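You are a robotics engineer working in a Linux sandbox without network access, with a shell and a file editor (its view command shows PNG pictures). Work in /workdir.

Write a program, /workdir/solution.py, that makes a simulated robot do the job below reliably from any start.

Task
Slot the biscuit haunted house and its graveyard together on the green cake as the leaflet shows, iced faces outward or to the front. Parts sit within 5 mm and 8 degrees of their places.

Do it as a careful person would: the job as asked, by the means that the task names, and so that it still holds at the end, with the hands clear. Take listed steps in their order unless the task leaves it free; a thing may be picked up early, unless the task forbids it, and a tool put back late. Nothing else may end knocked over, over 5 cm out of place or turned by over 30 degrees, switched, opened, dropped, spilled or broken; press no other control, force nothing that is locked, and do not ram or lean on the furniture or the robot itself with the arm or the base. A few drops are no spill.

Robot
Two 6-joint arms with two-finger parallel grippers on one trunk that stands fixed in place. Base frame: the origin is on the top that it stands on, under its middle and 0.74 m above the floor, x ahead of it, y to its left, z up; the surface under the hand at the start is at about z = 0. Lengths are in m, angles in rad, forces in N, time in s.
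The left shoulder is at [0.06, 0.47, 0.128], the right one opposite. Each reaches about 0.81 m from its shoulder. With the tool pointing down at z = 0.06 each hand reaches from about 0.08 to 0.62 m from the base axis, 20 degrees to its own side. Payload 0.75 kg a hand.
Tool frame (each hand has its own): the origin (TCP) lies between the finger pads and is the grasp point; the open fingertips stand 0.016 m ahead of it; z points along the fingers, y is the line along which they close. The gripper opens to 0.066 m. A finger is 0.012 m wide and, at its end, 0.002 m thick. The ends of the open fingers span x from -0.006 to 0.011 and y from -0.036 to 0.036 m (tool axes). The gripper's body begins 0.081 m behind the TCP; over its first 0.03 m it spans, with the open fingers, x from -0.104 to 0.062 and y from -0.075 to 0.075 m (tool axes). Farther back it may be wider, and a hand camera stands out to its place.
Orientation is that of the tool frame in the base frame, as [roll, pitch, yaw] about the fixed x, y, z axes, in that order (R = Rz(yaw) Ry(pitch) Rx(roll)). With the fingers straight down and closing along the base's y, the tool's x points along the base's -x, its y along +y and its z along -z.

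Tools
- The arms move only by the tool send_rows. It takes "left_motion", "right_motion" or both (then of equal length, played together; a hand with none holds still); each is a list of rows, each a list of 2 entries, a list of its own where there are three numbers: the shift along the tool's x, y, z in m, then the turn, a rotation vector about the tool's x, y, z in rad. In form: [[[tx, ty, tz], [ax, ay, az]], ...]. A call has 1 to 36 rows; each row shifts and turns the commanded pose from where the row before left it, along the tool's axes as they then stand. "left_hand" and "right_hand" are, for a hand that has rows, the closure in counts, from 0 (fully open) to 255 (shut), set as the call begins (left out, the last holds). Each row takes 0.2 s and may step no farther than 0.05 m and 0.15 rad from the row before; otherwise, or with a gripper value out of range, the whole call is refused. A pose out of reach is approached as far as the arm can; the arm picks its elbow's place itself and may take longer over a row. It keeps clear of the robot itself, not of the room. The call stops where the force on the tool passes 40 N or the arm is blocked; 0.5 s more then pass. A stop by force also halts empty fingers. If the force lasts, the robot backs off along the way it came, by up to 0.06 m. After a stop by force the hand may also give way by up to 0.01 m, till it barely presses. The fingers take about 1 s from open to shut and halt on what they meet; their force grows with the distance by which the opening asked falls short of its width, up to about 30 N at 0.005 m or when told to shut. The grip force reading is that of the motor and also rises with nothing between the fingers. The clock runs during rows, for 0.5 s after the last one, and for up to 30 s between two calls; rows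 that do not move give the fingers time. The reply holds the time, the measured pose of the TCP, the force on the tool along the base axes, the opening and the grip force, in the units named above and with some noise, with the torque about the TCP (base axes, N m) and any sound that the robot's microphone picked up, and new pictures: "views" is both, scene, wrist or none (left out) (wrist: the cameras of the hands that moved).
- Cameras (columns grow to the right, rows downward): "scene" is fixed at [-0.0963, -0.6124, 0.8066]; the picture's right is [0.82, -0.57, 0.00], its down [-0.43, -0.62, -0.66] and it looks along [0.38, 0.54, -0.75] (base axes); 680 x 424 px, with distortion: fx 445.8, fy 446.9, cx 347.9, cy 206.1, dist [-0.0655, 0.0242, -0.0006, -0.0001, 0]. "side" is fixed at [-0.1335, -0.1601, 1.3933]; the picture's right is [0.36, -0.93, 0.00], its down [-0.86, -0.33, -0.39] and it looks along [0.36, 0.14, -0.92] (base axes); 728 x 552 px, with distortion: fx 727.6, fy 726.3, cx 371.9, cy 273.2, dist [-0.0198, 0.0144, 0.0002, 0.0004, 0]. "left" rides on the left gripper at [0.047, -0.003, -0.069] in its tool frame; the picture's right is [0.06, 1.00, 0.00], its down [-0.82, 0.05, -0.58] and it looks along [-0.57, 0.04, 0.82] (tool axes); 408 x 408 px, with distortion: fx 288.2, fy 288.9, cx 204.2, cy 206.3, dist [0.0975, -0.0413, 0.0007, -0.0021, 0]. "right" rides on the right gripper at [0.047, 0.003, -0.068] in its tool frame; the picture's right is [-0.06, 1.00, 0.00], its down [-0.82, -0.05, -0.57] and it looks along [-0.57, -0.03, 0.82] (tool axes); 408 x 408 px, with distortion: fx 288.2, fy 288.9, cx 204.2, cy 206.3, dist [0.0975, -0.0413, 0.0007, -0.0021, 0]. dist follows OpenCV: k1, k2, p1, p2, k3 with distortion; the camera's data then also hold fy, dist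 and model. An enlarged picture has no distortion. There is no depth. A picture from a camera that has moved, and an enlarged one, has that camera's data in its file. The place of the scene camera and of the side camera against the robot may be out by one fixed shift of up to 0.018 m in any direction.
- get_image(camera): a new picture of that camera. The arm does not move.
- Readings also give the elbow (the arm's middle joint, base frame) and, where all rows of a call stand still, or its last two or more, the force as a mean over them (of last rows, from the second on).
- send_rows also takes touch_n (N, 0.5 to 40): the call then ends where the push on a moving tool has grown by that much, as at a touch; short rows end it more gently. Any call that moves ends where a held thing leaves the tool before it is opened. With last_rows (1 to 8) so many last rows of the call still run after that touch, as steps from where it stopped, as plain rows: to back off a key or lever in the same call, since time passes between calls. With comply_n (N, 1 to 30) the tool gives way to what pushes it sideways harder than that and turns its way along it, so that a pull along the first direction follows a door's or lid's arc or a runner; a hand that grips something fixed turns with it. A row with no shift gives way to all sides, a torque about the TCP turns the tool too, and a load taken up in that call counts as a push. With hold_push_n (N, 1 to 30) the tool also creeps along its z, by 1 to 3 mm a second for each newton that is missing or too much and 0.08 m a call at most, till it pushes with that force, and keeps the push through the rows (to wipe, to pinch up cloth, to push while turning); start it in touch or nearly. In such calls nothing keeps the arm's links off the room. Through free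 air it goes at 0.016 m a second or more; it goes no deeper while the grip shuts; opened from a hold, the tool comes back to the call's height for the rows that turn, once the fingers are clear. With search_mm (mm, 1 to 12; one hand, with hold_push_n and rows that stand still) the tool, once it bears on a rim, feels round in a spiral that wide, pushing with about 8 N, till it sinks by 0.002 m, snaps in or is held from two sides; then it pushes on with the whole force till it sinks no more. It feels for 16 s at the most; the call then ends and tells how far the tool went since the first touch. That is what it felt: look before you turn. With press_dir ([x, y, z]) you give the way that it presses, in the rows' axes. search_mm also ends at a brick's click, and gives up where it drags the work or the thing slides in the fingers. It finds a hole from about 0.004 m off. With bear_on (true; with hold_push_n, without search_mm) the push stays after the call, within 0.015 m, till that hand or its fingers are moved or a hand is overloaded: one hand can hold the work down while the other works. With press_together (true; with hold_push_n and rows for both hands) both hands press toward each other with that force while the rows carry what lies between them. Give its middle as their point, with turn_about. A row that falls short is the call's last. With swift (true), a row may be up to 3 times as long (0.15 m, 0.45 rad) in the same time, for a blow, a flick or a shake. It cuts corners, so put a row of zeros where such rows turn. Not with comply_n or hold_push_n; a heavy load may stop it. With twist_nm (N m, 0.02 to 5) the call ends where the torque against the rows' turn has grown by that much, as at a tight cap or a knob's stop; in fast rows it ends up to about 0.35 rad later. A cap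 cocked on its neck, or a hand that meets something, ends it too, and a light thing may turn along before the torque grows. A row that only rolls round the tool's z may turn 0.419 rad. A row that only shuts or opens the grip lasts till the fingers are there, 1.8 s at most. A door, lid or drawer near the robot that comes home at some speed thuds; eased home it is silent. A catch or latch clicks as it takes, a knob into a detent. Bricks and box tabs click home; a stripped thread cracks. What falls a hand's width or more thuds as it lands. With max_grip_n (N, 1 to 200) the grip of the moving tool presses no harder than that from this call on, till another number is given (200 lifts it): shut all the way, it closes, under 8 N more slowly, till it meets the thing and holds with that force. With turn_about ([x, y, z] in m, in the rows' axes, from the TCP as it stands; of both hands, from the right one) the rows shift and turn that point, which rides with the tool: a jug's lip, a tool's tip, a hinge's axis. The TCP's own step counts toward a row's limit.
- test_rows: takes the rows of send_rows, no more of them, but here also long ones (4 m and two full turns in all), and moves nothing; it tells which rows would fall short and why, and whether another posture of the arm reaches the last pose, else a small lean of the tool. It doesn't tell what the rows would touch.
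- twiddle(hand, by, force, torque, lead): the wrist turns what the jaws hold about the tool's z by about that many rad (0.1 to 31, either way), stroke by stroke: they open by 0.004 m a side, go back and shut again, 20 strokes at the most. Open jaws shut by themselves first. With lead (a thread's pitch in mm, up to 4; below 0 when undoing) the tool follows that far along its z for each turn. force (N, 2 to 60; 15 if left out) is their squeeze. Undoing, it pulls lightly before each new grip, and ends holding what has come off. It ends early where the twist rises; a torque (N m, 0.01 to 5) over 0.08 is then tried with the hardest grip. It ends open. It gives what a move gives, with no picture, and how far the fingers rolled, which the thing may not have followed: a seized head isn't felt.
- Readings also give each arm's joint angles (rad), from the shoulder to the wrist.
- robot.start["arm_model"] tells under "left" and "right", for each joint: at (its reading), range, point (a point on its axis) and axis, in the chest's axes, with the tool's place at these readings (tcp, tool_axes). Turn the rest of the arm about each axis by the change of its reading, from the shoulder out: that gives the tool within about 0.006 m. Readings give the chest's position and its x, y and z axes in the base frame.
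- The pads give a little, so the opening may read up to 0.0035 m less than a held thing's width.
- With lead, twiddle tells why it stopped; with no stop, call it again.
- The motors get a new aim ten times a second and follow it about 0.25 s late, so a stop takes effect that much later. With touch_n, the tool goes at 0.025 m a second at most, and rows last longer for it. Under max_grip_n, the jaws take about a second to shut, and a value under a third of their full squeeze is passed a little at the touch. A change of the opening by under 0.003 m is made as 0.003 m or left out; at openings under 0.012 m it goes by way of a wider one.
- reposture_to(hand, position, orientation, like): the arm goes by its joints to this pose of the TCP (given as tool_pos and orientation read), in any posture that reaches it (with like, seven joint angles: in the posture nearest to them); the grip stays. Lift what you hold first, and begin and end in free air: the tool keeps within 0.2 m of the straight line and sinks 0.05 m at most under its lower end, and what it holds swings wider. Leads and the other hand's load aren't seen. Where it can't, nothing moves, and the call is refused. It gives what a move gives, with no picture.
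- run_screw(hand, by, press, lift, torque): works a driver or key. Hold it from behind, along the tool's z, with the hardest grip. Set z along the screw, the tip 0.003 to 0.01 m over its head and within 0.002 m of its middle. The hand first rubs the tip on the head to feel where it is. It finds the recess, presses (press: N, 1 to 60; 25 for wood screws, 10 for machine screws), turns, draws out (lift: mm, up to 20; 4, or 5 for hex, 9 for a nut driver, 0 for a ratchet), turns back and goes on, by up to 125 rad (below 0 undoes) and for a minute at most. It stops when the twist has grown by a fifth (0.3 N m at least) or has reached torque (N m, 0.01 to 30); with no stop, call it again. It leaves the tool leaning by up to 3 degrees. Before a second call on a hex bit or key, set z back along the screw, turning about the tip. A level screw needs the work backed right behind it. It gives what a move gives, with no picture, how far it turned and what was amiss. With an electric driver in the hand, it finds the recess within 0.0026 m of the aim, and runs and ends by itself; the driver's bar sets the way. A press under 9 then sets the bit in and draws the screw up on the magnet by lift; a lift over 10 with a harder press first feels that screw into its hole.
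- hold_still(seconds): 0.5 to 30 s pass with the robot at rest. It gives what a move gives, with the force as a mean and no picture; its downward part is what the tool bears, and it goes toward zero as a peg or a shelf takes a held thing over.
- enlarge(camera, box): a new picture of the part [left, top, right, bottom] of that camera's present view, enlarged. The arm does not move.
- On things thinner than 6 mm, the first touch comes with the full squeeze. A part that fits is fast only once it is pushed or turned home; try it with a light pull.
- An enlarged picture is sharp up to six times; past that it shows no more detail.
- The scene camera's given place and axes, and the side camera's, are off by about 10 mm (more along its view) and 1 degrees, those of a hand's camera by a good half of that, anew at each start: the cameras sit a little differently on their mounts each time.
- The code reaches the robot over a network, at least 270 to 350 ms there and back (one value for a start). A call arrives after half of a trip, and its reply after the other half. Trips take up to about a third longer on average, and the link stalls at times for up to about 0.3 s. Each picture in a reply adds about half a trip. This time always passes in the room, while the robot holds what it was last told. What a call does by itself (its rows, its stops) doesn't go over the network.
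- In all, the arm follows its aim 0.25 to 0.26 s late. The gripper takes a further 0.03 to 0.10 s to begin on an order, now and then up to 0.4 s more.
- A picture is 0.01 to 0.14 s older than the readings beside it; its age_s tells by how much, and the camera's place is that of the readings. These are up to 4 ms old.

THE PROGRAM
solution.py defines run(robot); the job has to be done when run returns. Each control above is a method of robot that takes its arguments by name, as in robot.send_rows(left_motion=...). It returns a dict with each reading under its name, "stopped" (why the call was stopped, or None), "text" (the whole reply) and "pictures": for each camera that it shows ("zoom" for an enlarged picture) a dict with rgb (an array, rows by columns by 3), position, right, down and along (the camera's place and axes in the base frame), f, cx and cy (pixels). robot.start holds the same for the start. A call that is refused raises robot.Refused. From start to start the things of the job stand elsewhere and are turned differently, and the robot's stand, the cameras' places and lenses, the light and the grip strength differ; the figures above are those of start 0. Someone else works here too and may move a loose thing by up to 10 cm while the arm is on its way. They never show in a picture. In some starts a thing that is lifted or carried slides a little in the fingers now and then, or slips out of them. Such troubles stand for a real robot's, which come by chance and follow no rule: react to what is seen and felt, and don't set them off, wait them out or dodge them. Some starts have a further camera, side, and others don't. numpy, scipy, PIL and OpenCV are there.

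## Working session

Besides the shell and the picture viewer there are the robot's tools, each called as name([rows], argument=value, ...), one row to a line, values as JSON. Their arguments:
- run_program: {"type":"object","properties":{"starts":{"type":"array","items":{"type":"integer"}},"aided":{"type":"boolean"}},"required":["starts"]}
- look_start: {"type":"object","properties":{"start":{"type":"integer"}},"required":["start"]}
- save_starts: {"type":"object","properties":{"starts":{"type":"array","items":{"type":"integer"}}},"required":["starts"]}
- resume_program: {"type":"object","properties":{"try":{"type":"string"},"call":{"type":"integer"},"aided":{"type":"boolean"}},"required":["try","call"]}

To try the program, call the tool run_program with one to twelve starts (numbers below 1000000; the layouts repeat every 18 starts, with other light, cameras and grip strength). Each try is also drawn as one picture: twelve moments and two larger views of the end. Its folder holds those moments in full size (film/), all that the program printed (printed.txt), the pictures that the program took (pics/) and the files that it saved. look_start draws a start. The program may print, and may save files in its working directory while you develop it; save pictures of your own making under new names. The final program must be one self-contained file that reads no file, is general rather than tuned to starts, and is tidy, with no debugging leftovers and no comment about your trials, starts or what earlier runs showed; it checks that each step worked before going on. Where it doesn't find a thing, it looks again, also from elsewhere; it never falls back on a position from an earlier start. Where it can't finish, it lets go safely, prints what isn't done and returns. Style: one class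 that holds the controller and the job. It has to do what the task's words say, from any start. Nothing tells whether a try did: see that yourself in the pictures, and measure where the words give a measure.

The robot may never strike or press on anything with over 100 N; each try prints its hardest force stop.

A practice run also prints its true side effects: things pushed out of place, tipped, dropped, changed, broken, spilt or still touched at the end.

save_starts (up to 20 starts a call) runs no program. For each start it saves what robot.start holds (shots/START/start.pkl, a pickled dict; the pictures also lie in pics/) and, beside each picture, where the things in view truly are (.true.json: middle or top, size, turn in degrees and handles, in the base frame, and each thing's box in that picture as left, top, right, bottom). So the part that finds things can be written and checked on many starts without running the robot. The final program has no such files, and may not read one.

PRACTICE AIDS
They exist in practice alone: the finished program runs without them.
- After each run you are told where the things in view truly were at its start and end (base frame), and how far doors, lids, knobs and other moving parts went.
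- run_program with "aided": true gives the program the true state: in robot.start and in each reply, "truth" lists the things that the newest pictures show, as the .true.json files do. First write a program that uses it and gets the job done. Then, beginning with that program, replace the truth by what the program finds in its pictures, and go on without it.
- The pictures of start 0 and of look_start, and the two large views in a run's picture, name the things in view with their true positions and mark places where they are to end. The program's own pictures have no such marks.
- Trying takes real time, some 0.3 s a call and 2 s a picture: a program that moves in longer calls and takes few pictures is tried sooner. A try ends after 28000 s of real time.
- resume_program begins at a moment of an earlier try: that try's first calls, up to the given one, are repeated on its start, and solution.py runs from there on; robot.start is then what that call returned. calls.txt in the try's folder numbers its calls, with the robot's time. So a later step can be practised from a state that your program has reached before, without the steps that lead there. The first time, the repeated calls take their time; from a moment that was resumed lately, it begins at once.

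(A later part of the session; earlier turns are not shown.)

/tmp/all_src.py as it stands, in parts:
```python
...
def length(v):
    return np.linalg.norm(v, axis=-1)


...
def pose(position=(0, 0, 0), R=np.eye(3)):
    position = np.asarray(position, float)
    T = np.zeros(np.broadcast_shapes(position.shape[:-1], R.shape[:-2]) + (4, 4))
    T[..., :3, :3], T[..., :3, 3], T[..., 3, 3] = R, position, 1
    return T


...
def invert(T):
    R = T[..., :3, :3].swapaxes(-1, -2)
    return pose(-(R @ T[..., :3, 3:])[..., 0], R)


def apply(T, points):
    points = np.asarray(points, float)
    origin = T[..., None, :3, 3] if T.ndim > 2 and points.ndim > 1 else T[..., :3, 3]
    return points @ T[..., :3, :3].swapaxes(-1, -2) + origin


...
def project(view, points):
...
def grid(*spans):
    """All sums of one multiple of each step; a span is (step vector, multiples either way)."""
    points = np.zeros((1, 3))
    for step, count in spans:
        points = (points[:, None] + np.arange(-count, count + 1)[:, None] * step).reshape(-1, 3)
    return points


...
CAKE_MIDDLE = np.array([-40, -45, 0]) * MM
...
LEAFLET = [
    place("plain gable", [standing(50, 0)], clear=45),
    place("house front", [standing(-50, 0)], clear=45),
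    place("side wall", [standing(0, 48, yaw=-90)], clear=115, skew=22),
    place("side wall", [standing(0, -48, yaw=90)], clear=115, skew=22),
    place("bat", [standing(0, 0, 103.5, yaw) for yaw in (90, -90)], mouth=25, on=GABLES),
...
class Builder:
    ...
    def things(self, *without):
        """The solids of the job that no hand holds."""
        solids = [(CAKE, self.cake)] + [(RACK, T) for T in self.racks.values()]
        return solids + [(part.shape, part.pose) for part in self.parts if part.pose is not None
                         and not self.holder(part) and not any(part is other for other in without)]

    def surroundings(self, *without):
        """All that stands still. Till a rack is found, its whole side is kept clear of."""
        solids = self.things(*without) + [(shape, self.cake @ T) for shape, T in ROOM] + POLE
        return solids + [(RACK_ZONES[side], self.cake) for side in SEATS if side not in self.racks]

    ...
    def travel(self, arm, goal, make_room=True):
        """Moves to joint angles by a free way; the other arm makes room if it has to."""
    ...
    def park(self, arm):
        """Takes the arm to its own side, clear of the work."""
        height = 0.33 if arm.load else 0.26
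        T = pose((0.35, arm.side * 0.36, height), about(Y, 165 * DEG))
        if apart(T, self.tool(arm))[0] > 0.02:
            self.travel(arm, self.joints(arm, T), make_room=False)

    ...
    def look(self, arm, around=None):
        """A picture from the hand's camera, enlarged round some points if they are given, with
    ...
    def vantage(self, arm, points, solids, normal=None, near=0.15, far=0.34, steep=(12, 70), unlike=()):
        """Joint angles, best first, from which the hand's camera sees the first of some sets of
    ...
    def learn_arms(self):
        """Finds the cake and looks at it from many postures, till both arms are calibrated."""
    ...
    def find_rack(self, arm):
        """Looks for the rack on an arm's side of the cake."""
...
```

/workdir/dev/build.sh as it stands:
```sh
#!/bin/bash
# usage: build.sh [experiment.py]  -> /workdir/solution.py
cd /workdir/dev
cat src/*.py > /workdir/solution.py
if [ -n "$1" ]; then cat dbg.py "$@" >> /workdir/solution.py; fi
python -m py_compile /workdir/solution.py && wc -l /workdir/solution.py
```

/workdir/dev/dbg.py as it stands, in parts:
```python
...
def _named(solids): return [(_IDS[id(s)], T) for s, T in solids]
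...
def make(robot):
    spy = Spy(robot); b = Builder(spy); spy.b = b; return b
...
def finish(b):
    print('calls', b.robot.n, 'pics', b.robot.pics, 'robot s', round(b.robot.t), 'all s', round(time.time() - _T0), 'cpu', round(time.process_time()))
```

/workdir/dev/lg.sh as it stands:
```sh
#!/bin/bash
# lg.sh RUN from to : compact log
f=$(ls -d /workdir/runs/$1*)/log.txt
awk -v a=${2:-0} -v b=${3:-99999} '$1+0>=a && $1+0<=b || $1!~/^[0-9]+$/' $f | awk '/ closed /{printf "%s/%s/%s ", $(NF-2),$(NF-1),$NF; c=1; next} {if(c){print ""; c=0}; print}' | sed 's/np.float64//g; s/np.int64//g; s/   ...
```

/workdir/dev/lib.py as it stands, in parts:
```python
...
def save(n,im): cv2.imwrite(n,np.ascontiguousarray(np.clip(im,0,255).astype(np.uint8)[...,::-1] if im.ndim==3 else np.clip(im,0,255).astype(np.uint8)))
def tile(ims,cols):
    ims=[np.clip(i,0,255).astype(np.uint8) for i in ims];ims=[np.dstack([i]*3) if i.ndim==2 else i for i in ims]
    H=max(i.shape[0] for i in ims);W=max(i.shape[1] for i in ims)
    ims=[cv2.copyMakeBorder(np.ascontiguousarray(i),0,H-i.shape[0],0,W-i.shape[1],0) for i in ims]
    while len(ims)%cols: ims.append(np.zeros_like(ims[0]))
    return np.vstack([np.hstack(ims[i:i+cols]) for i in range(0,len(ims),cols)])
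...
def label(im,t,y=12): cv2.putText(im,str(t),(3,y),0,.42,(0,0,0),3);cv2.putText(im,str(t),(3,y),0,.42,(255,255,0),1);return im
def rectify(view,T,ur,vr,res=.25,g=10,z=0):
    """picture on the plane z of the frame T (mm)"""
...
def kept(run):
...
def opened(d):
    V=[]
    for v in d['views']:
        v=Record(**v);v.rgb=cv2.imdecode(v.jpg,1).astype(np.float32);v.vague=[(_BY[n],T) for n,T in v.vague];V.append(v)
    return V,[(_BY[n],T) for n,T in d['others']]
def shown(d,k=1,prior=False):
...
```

View /tmp/a.png

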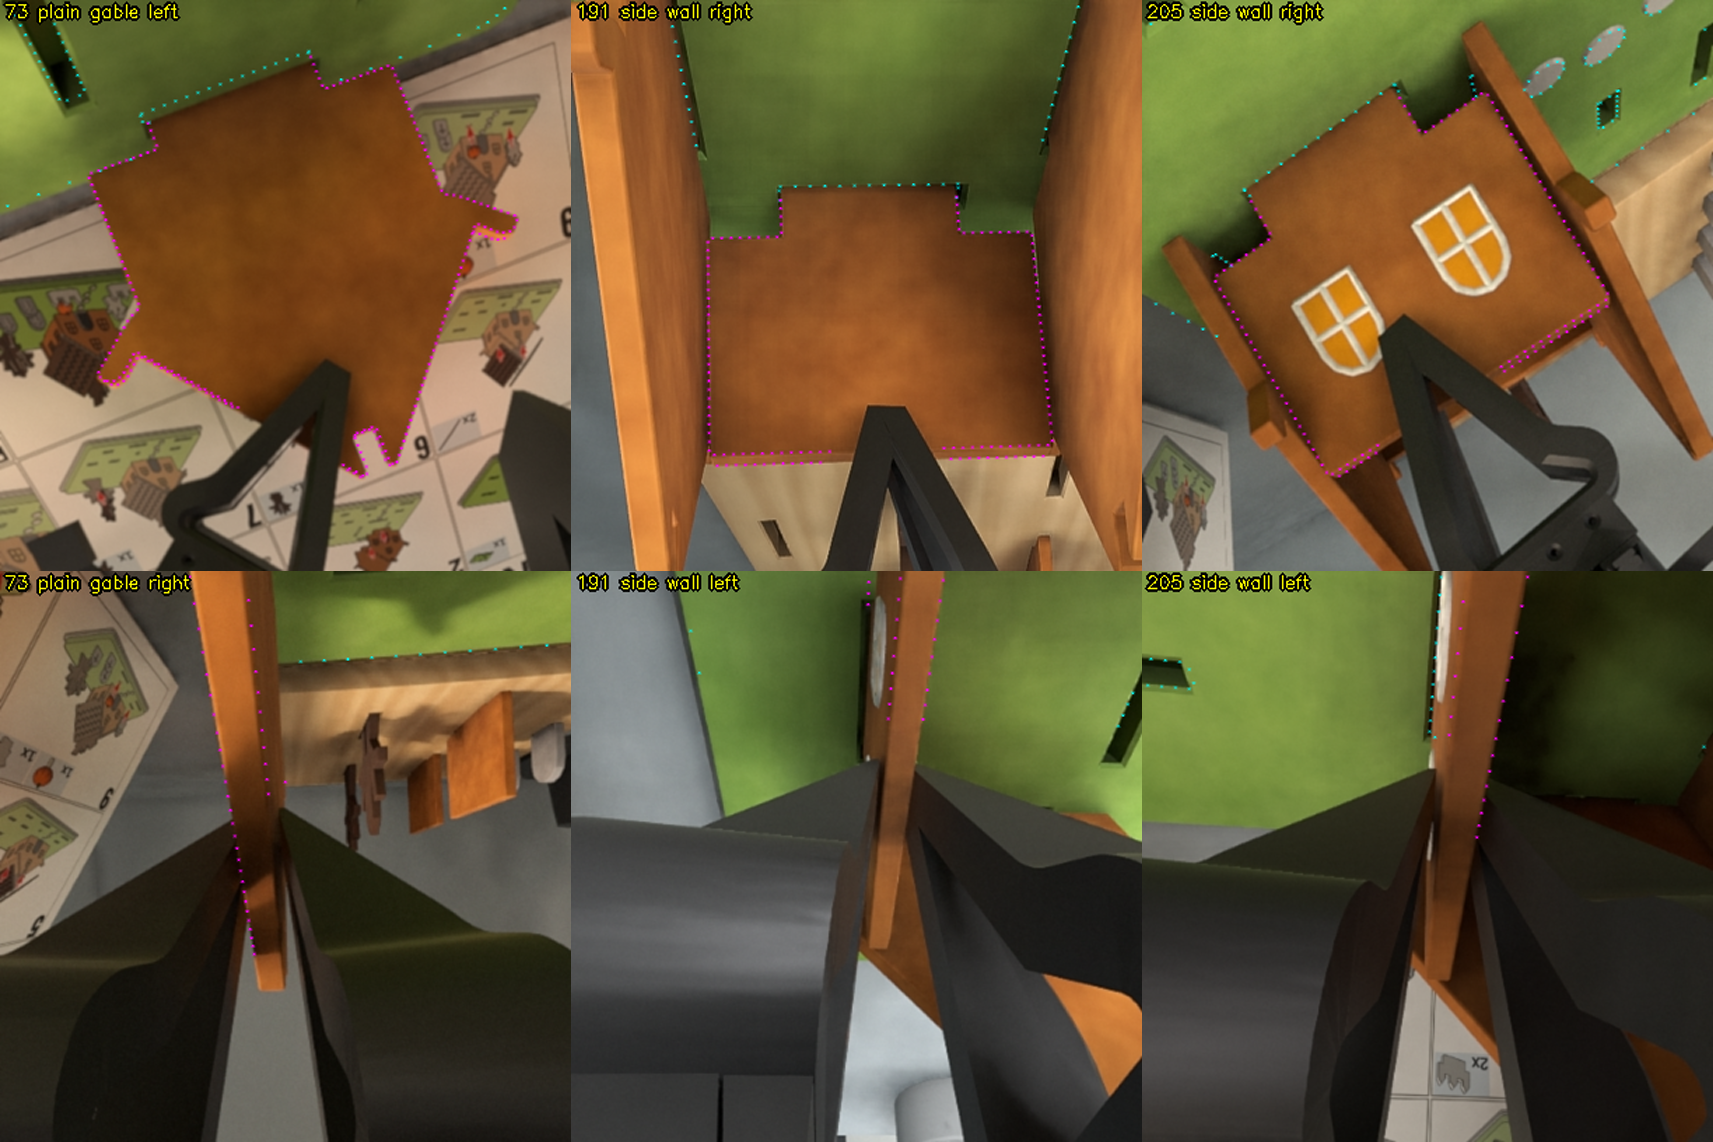

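```bash
cd /workdir/dev; ./lg.sh 037_start4 62 82 | cut -c1-140; python - <<'E'
from lib import *
ims=[]
for d in kept('037_start4'):
    if 64<d['call']<83 and d['tag']=='fit':
        V,_=opened(d);im=shown(d,3)[0]
        c=project(V[0],apply(d['cake'],np.array([[.05,0,0]])))[0]*3
        x,y=int(np.clip(c[0]-300,0,624)),int(np.clip(c[1]-200,0,824))
        ims.append(label(im[y:y+400,x:x+600].copy(),d['call']))
save('/tmp/a.png',tile(ims,2))
E
```

```text
62 true up left 0.38 74 [-0.21 -0.13 -0.61 -0.25 0.31 0.23]
62 fit plain gable [(0.2), (0.89)] 203 [-2.51 4.48 -1.48 -0.72 0.11 -0.8 ]
62 squeeze 6.2 3.1
63 settled right 1 [ -0.52 3.41 1.63 5.11 1.29 -10.93]
66 true up left 0.43 74 [-0.21 -0.07 -0.56 0.24 0.42 0.74]
67 true up right 0.99 12 [-0. -0.5 -0.87 -0.6 -2.43 1.4 ]
67 fit plain gable [(0.85), (0.8)] 267 [-0.5 -0.18 0.13 -0.97 0.02 0.36]
67 squeeze 6.2 2.8
70 settled right 3 [-0.08 -0.71 0.34 2.18 -1.58 -8.23]
71 entered [-0.49 11.54 -0.46 2.61 -3.69 -3.22]
72 true up left 0.31 58 [-0.2 0.14 -0.35 -0.09 -0.11 0.29]
73 true up right 0.99 11 [-0. -0.47 -0.87 -0.6 -1.63 0.87]
73 fit plain gable [(0.83), (0.89)] 255 [ 0.2 -0.21 1.53 1.33 -0.1 -0.33]
73 squeeze 6.2 3.0
73 found [ -1.09 11.05 -2.57 25.97 -7.1 -12.02]
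78 settled right 4 [ 0.96 -0.35 -0.06 -1.95 2.44 7.31]
81 true up left 0.57 55 [ 1.2 0.19 1.97 -0.64 -0.16 1.03]
82 true up right 0.82 56 [ 0.88 1.06 -1.62 -2.56 -3.68 1.24]
82 fit plain gable [(0.84), (0.85)] 320 [-0.73 0.31 -0.03 -0.13 0.12 -0.09]
82 PLACED plain gable 0.845 [-0.73 0.31 -0.03 -0.13 0.12 -0.09]
82 ===== house front
82 plan house front left 0.28 [ -1.95 118.54 0. ] [ 0.74 -0.67 0. ]
right_grasp_force: 0.0
right_joint angles: [0.756, 0.632, 0.0, 1.145, 0.869, 0.873, -1.23]
right_elbow: [0.224, -0.3152, 0.335]
left joints allow a turn about the tool's z of: [0.873, -5.061]
chest position: [0.0002, 0.0001, 0.128]
chest axes: [[1.0, 0.0, 0.0], [0.0, 1.0, 0.0], [0.0, 0.0, 1.0]]
stopped in row 1 (left hand): the held thing left the tool; the commanded pose is now the measured one [ 0.14 0.23 1.81 -0.92 1.39 2.03] [ 0
```

View /tmp/a.png

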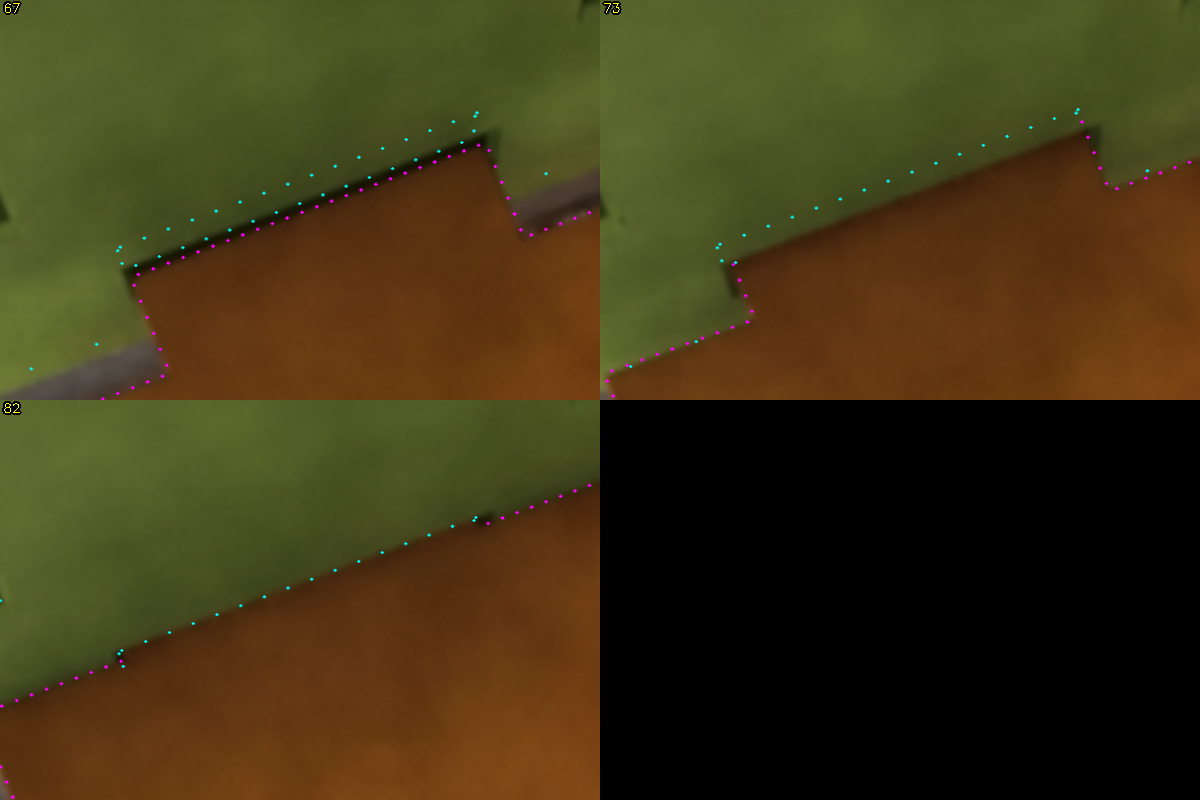

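```bash
cd /workdir/dev; python - <<'E'
from lib import *
ims=[]
for run,cs in (('037_start11',(186,193,205,221)),('037_start3',(184,195)),('037_start0',(230,249,270)),('037_start7',(80,91,244))):
  K=kept(run)
  for c in cs:
    d=[d for d in K if d['call']==c and d['tag']=='fit'][-1]
    V,_=opened(d);v=V[0]
    g=d['cake']@min([p.poses[0] for p in LEAFLET if p.kind==d['name']],key=lambda T:length((d['cake']@T)[:3,3]-d['result'][:3,3]))
    s=np.sign(apply(invert(g),v.pose[:3,3])[2])
    ims.append(label(rectify(v,g,(-40,40),(4,40),.16,0,3.5*s),f'{run[4:]} {c} {(apply(invert(g),v.pose[:3,3])*1e3).round()}'))
save('/tmp/a.png',tile(ims,3))
E
```

```text
(no output)
```

View /tmp/a.png

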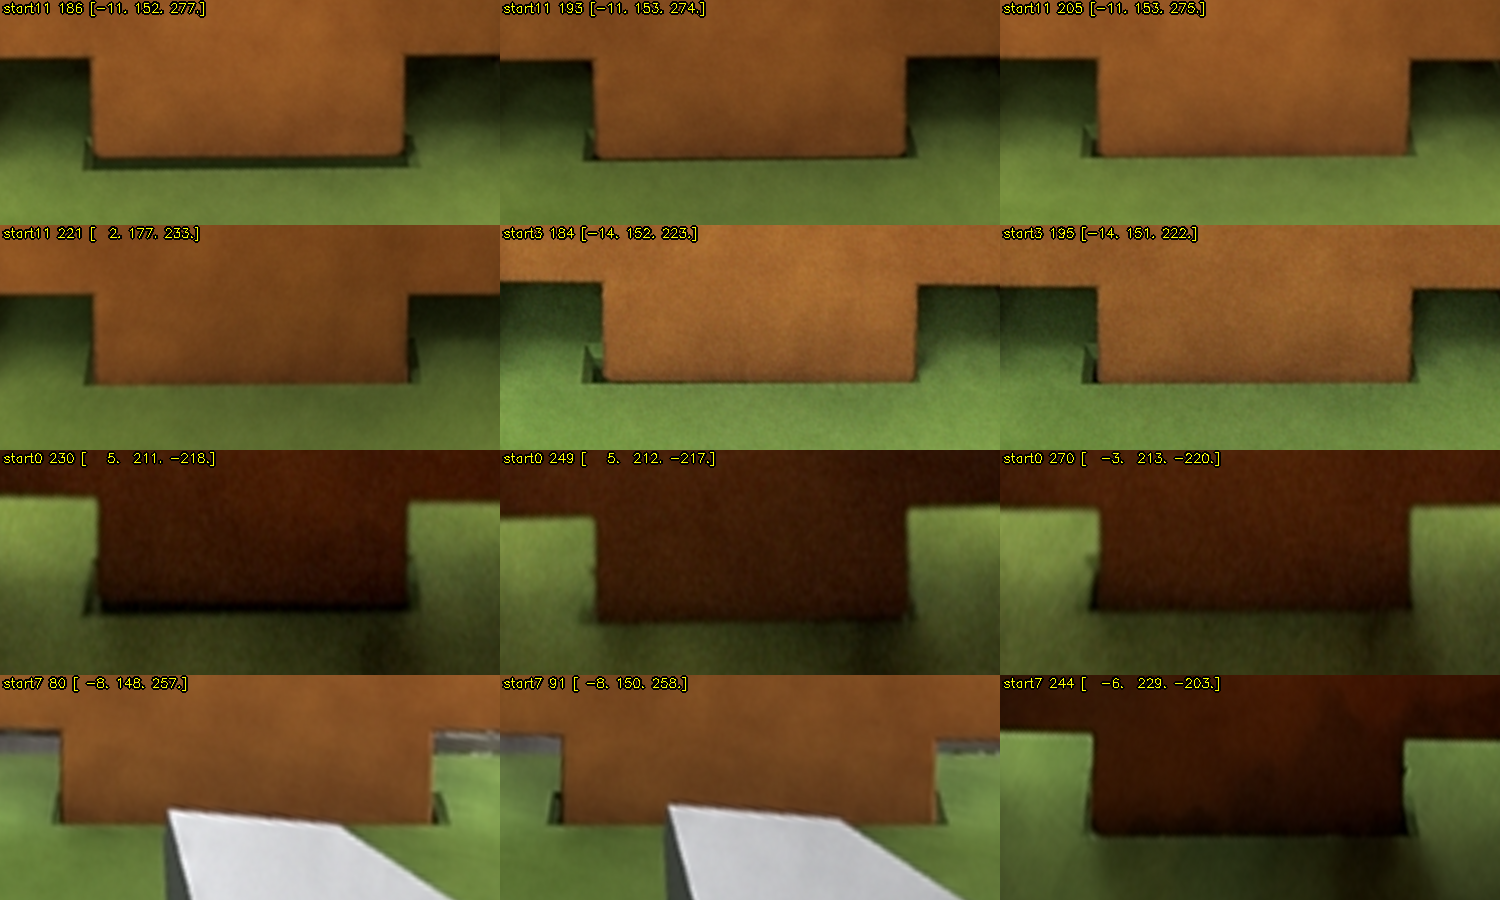

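```bash
cd /workdir/dev; for s in 3 11 16; do echo "-- $s"; awk '/===== roof/{n++} n==1' ../runs/037_start$s/log.txt | grep "^[0-9]" | grep -v "travel\|true up\|settled" | sed 's/np.float64//g; s/  */ /g' | cut -c1-130 | head -24; done; python - <<'E'
from lib import *
ims=[]
for run in ('037_start3','037_start11','037_start16','037_start4'):
  ims+=[im for d in kept(run) if d['name']=='roof' for im in shown(d,1)[:1]][:4]
save('/tmp/a.png',tile(ims,4))
E
```

```text
-- 3
249 ===== roof
249 choose [[13.3, 13.1], [13.5, 13.4]]
249 plan roof right 13.405 handover [ 9.06 81.15 0. ] [-0.07 -1. 0. ]
253 rack right 0.92 107 [-4.33 -2.59 0. 0. 0. -2.19]
253 fit roof [(0.93)] 77 [0. 0.04 0.02 0.01 0.1 0.01]
262 closed roof 10.8 6.3 1.9
266 vantage left 120 [3.69] [0.28] [31.35] [-133.13]
270 fit roof [(0.27), (0.27)] 228 [ 2.52 -7.25 -0.54 -2.72 -3.77 -1.03]
270 TROUBLE roof it is not to be seen in the fingers
270 plan roof right 13.008 handover [ 9.67 80.87 -0.04] [-0.07 -1. -0. ]
271 vantage left 120 [3.26] [0.23] [28.99] [-130.12]
275 fit roof [(0.18), (0.22)] 225 [-0.81 -1.05 -0.47 3.94 1.35 10.21]
275 TROUBLE roof it is not to be seen in the fingers
275 plan roof right 13.377 handover [ 9.67 80.87 -0.04] [-0.07 -1. -0. ]
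280 vantage left 120 [3.41] [0.2] [4.61] [-79.07]
282 fit roof [(0.17), (0.17)] 242 [ 0.64 -0.74 -0.69 0.27 0.06 -0.33]
282 TROUBLE roof it is not to be seen in the fingers
282 FAILED roof
-- 11
261 ===== roof
261 choose [[13.3, 13.6], [13.8, 13.9]]
261 plan roof right 13.576 handover [-4.72 75.71 0. ] [-0.17 -0.99 0. ]
265 rack right 0.95 124 [-1.01 -0.12 0. 0. 0. 8.28]
265 fit roof [(0.93)] 86 [-0. 0.12 -0.01 0.16 -0.14 0.13]
278 closed roof 10.7 6.1 2.3
282 vantage left 120 [3.91] [0.18] [31.91] [-21.71]
285 fit roof [(0.21), (0.29)] 262 [ 6.31 7.59 -0.96 -2.5 -0.19 10.03]
285 TROUBLE roof it is not to be seen in the fingers
285 plan roof right 13.324 handover [-4.6 76.28 0.02] [-0.17 -0.99 0. ]
288 vantage left 120 [2.89] [0.21] [31.04] [-50.16]
290 fit roof [(0.18), (0.25)] 210 [-1.34 5.69 -0.01 -2.11 2.07 -3.86]
290 TROUBLE roof it is not to be seen in the fingers
290 plan roof right 13.517 handover [-4.6 76.28 0.02] [-0.17 -0.99 0. ]
293 vantage left 120 [2.62] [0.22] [13.59] [-132.24]
295 fit roof [(0.24), (0.35)] 189 [ 7.38 -3.42 -1.11 -0.79 -5.87 7.66]
295 TROUBLE roof it is not to be seen in the fingers
295 FAILED roof
-- 16
245 ===== roof
245 choose [[13.9, 13.2], [13.9, 13.9]]
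245 plan roof right 13.371 handover [ 0.95 79.83 0. ] [ 0.01 -1. 0. ]
248 rack right 0.91 120 [-3.53 -1.55 0. 0. 0. -8.03]
248 fit roof [(0.89)] 86 [ 0. -0.02 -0.01 0.01 0.01 0.01]
262 closed roof 10.5 6.1 3.2
266 vantage left 120 [3.39] [0.25] [25.14] [-136.38]
269 fit roof [(0.19), (0.89)] 216 [-4.41 4.15 -3.22 0.93 0.82 -2. ]
269 squeeze 6.1 2.7
272 fit roof [(0.21)] 52 [ 0. -0. -0.23 -1.94 0.45 -0.01]
272 TROUBLE roof it is not to be seen in the fingers
272 plan roof right 13.003 handover [ 6.35 75.74 3.29] [ 0.04 -1. 0.01]
273 vantage left 120 [2.59] [0.2] [17.92] [10.61]
276 fit roof [(0.54), (0.76)] 187 [ 1.23 -1.35 5.64 0.39 0.99 0.81]
276 squeeze 6.1 2.9
279 fit roof [(0.52)] 56 [ 0.04 0. 0.07 -2.06 -0.14 -0.01]
279 squeeze 6.1 3.1
293 closed roof 10.5 5.8 2.0
295 replan 6.171 
297 vantage right 120 [11.42] [0.19] [14.88] [69.36]
300 fit roof [(0.22), (0.56)] 79 [-4.05 -9.01 -1.02 -1.8 -5.3 -1.3 ]
300 squeeze 6.1 3.3
306 fit house front [(0.7)] 123 [-0.26 0.06 0.77 -0.02 0.21 0.02]
306 fit plain gable [(0.91)] 111 [ 0.04 -0.25 0.03 -0.04 -0.22 0.09]
```

View /tmp/a.png

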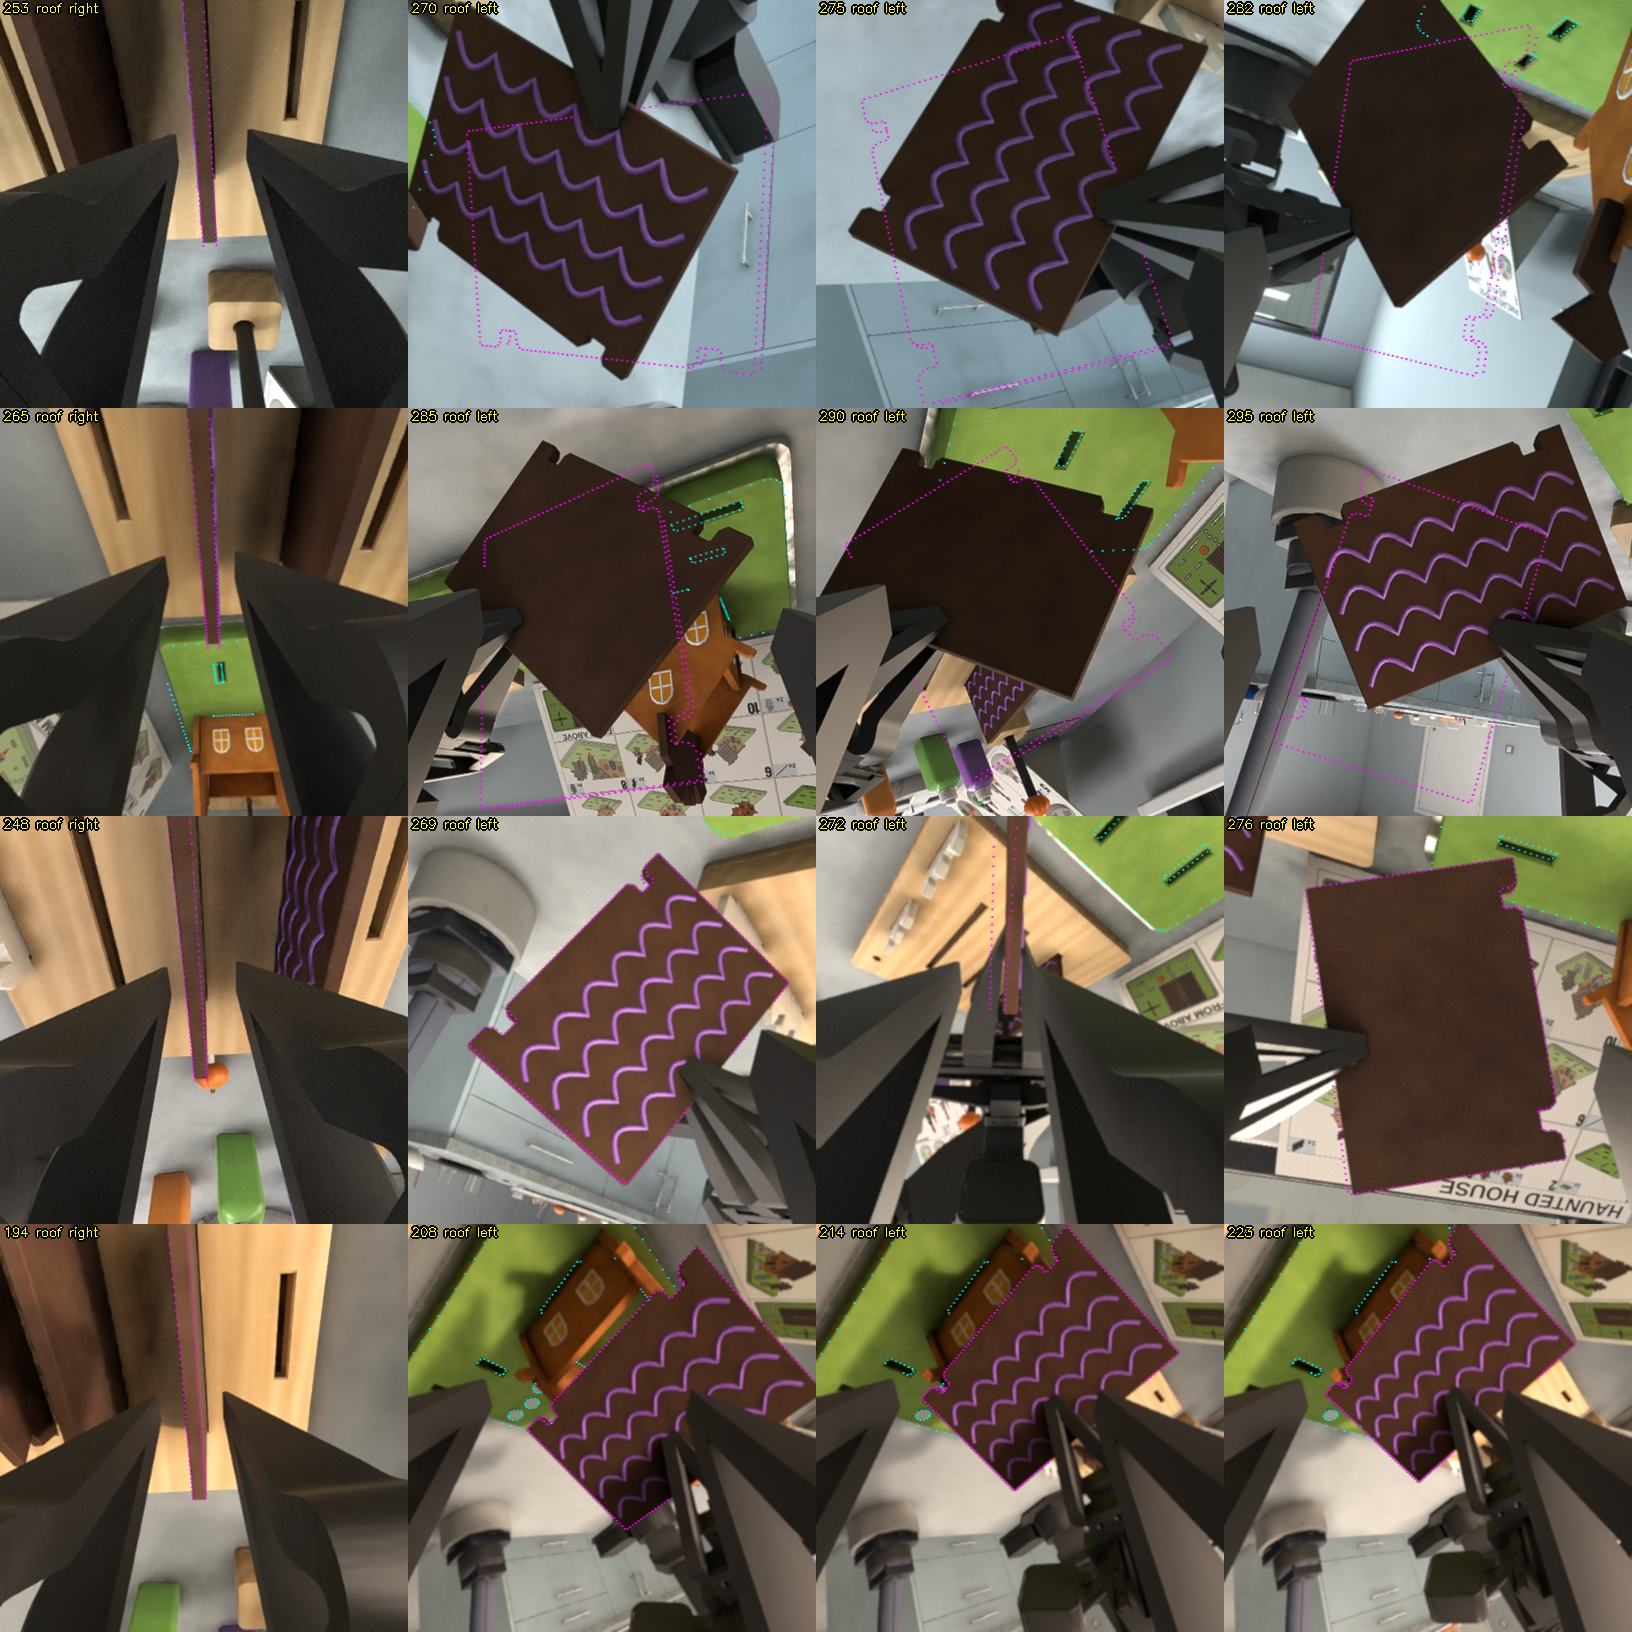

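```bash
cd /workdir/dev; L(){ awk -v a=$2 -v b=$3 '$1+0>=a && $1+0<=b' ../runs/$1/log.txt | grep -v "travel\|true up\|settled" | sed 's/np.float64//g; s/  */ /g' | cut -c1-125; }; L 037_start16 127 166; echo; L 037_start4 156 185; python - <<'E'
from lib import *
ims=[im for d in kept('037_start16') if 140<d['call']<166 for im in shown(d,1)[:1]][:4]
ims+=[im for d in kept('037_start4') if 156<d['call']<185 for im in shown(d,1)[:1]][:8]
save('/tmp/a.png',tile(ims,4))
E
```

```text
128 rack left 0.52 203 [ 0.36 -2. 0. 0. 0. -3.86]
128 fit side wall [(0.89)] 66 [0. 0.01 0.01 0.01 0.17 0.01]
134 closed side wall 10.5 5.8 3.3
137 vantage right 120 [6.54] [0.3] [19.88] [92.17]
139 fit side wall [(0.95), (0.95)] 159 [-1.85 -1.86 1.02 0.48 0.69 -0.16]
139 squeeze 5.8 2.9
144 fit side wall [(0.5), (0.57)] 154 [-3.42 -1.56 -1.29 -3. 0.32 -0.81]
144 squeeze 5.4 0.8
147 fit side wall [(0.56), (0.59)] 176 [-0.02 -0.5 1.11 3.75 -0.53 -1.17]
147 squeeze 5.1 0.1
150 fit side wall [(0.45), (0.55)] 172 [-0.59 -2.7 -2.08 2.96 -1.85 -1.42]
150 squeeze 5.1 0.1
155 entered [-1.17 11.31 -1.23 4. -0.11 -0.07]
157 fit side wall [(0.52), (0.7)] 143 [-2.01 -6.81 -0.95 0.31 1.62 0.58]
157 squeeze 5.1 0.1
157 found [-1.71 4.41 -2.44 8.15 27.88 10.3 ]
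165 fit side wall [(0.53), (0.59)] 205 [-1.96 2.8 -0.78 3.29 3.06 1.5 ]
165 PLACED side wall 0.587 [-1.96 2.8 -0.78 3.29 3.06 1.5 ]
165 TROUBLE side wall it does not sit right
165 plan side wall left 0.177 [ 3.06 73.27 0. ] [-0.13 -0.99 0. ]

156 fit side wall [(0.87), (0.87)] 212 [-0.04 -0.16 -0.13 0.35 -0.11 -0.63]
156 PLACED side wall 0.866 [-0.04 -0.16 -0.13 0.35 -0.11 -0.63]
156 ===== side wall
156 plan side wall left 1.178 [10.67 56.76 0. ] [ 0.22 -0.98 0. ]
158 rack left 0.46 310 [ 0.36 -0.06 0. 0. 0. 4.94]
158 vantage left 120 [2.84] [0.32] [70.34] [-63.76]
161 rack left 0.67 817 [1.04 0.02 0. 0. 0. 0.37]
161 TROUBLE side wall its rack has moved
161 plan side wall left 1.163 [15.18 75.24 0. ] [ 0.33 -0.94 0. ]
164 rack left 0.46 286 [-1.23 1.09 0. 0. 0. 12.21]
164 vantage left 120 [2.82] [0.32] [73.07] [-53.58]
167 rack left 0.69 795 [ 0.05 0.08 0. 0. 0. -1.17]
167 TROUBLE side wall its rack has moved
167 plan side wall left 1.257 [18.08 66.91 0. ] [ 0.32 -0.95 0. ]
170 rack left 0.46 296 [-0.9 0.18 0. 0. 0. 9.91]
170 vantage left 120 [2.66] [0.32] [67.65] [-101.26]
173 rack left 0.75 764 [-0.52 -2.2 0. 0. 0. -2.88]
173 TROUBLE side wall its rack has moved
173 FAILED side wall
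173 ===== bat
173 plan bat left 2.062 [-24.7 45.03 0. ] [ 0.89 -0.45 0. ]
177 rack right 0.51 309 [ 6.06 2.92 0. 0. 0. 26.45]
177 vantage right 120 [4.46] [0.31] [62.6] [-29.42]
182 rack right 0.83 701 [ -5.69 0.3 0. 0. 0. -16.26]
182 TROUBLE bat its rack has moved
182 plan bat left 1.988 [-22.53 43.77 0. ] [ 0.89 -0.46 0. ]
185 rack right 0.55 301 [ 5.52 -0.4 0. 0. 0. 17.08]
185 vantage right 120 [4.18] [0.32] [50.17] [35.96]
```

View /tmp/a.png

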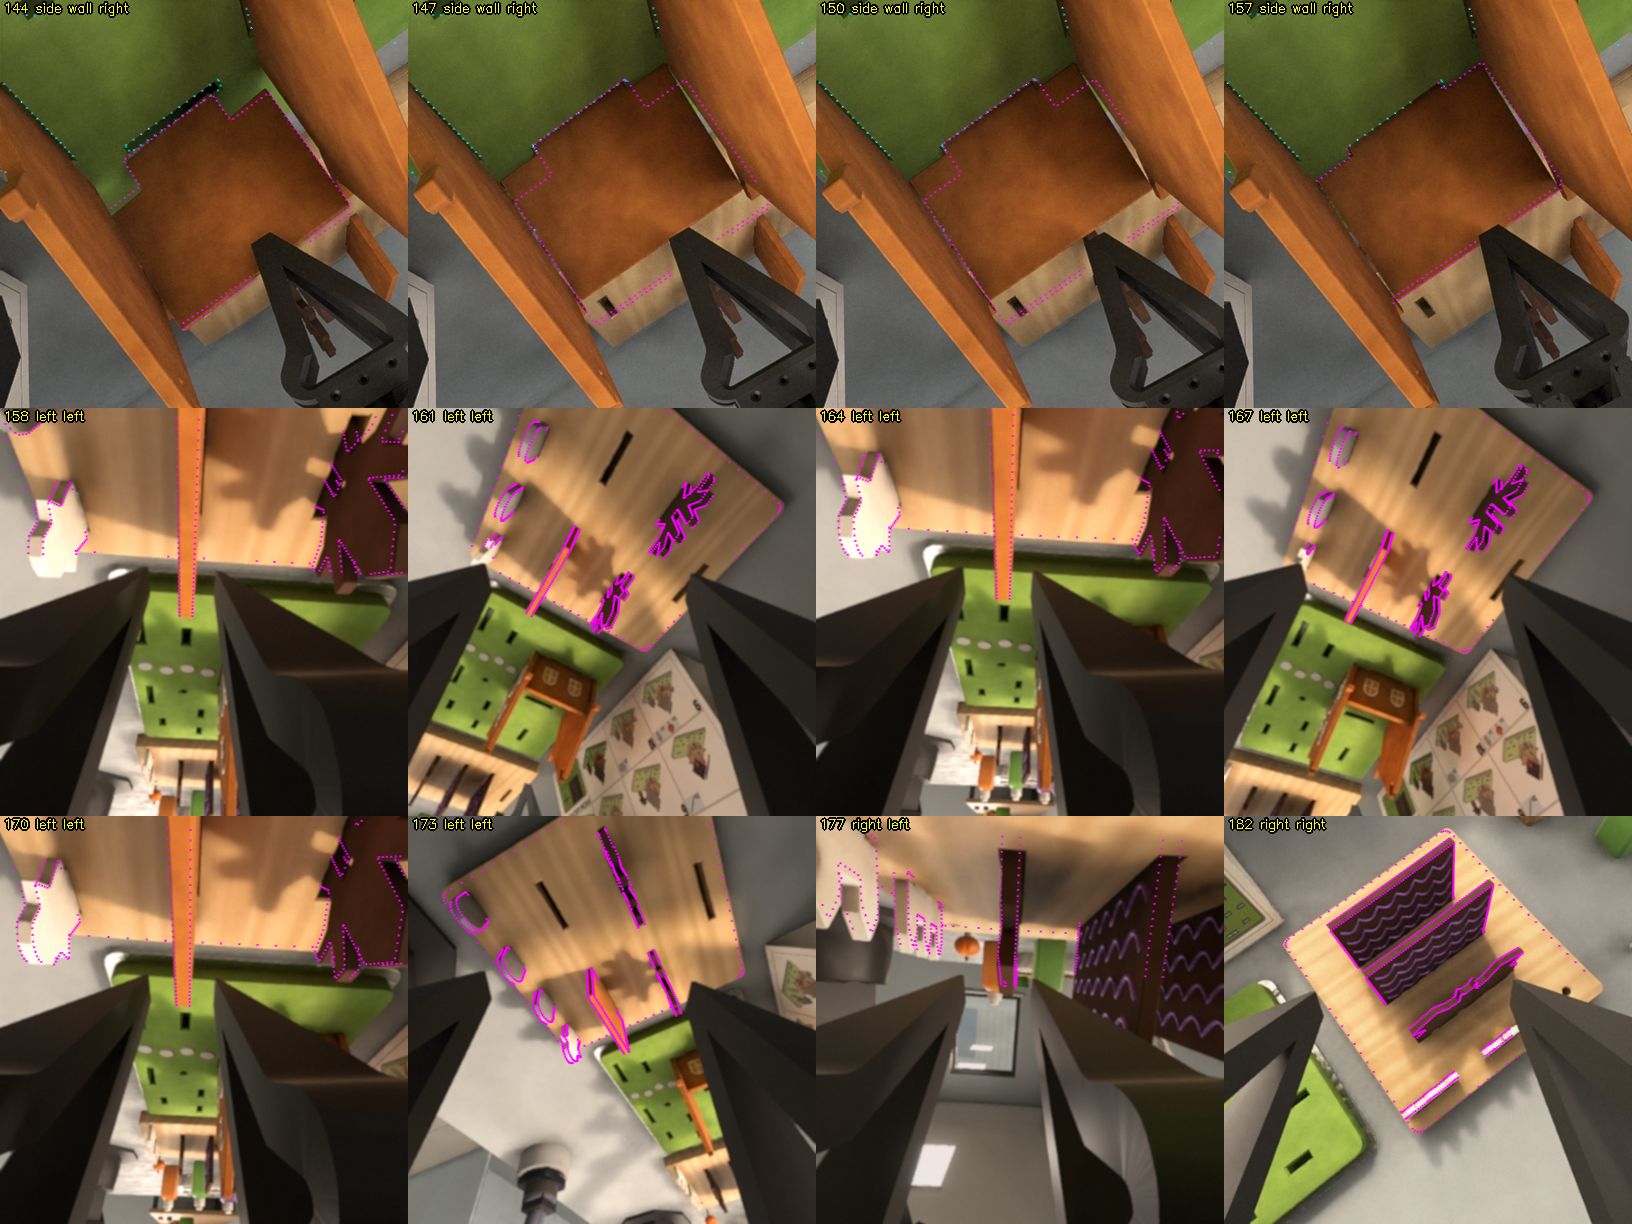

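```bash
cd /workdir/dev; cat > x8.py <<'E'
def run(robot):
    b = make(robot); D=[]
    try:
        b.learn_arms()
        for arm in b.arms: b.find_rack(arm)
        base=dict(cake=b.cake,errors=[a.errors for a in b.arms],mount=[a.mount for a in b.arms],shoulder=[a.shoulder for a in b.arms],things=_named(b.things()),
                  first=[(s.arm.name,s.joints,s.camera,s.weight) for s in b.sightings])
        for arm in b.arms:
            for i in range(36):
                c=apply(b.cake,CAKE_MIDDLE+b.random.uniform(-.05,.05,3)*(1,1.5,0))
                pts=c+grid((.04*X,1),(.04*Y,1))+.003*Z
                h=b.random.uniform(0,6.3);e=b.random.uniform(20,75)
                q=b.vantage(arm,[pts],b.surroundings(),normal=np.array([math.cos(h),math.sin(h),0])*1.3,near=.16,steep=(e-6,e+6))
                if not len(q): continue
                try: b.travel(arm,q[b.random.integers(min(len(q),25))])
                except RuntimeError as e: b.note('TROUBLE',e); continue
                v=b.look(arm)
                D.append(dict(arm=arm.name,joints=v.joints,aim=arm.aim,pose=v.pose,focal=v.focal,centre=v.centre,dist=v.dist,png=cv2.imencode('.png',v.rgb.astype(np.uint8))[1],vague=_named(v.vague)))
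            b.park(arm)
    except Exception: traceback.print_exc(file=_LOG); print(traceback.format_exc()[-600:])
    pickle.dump((base,D),open('cal.pkl','wb'))
    finish(b)
E
./build.sh x8.py
```

```text
1602 /workdir/solution.py
```

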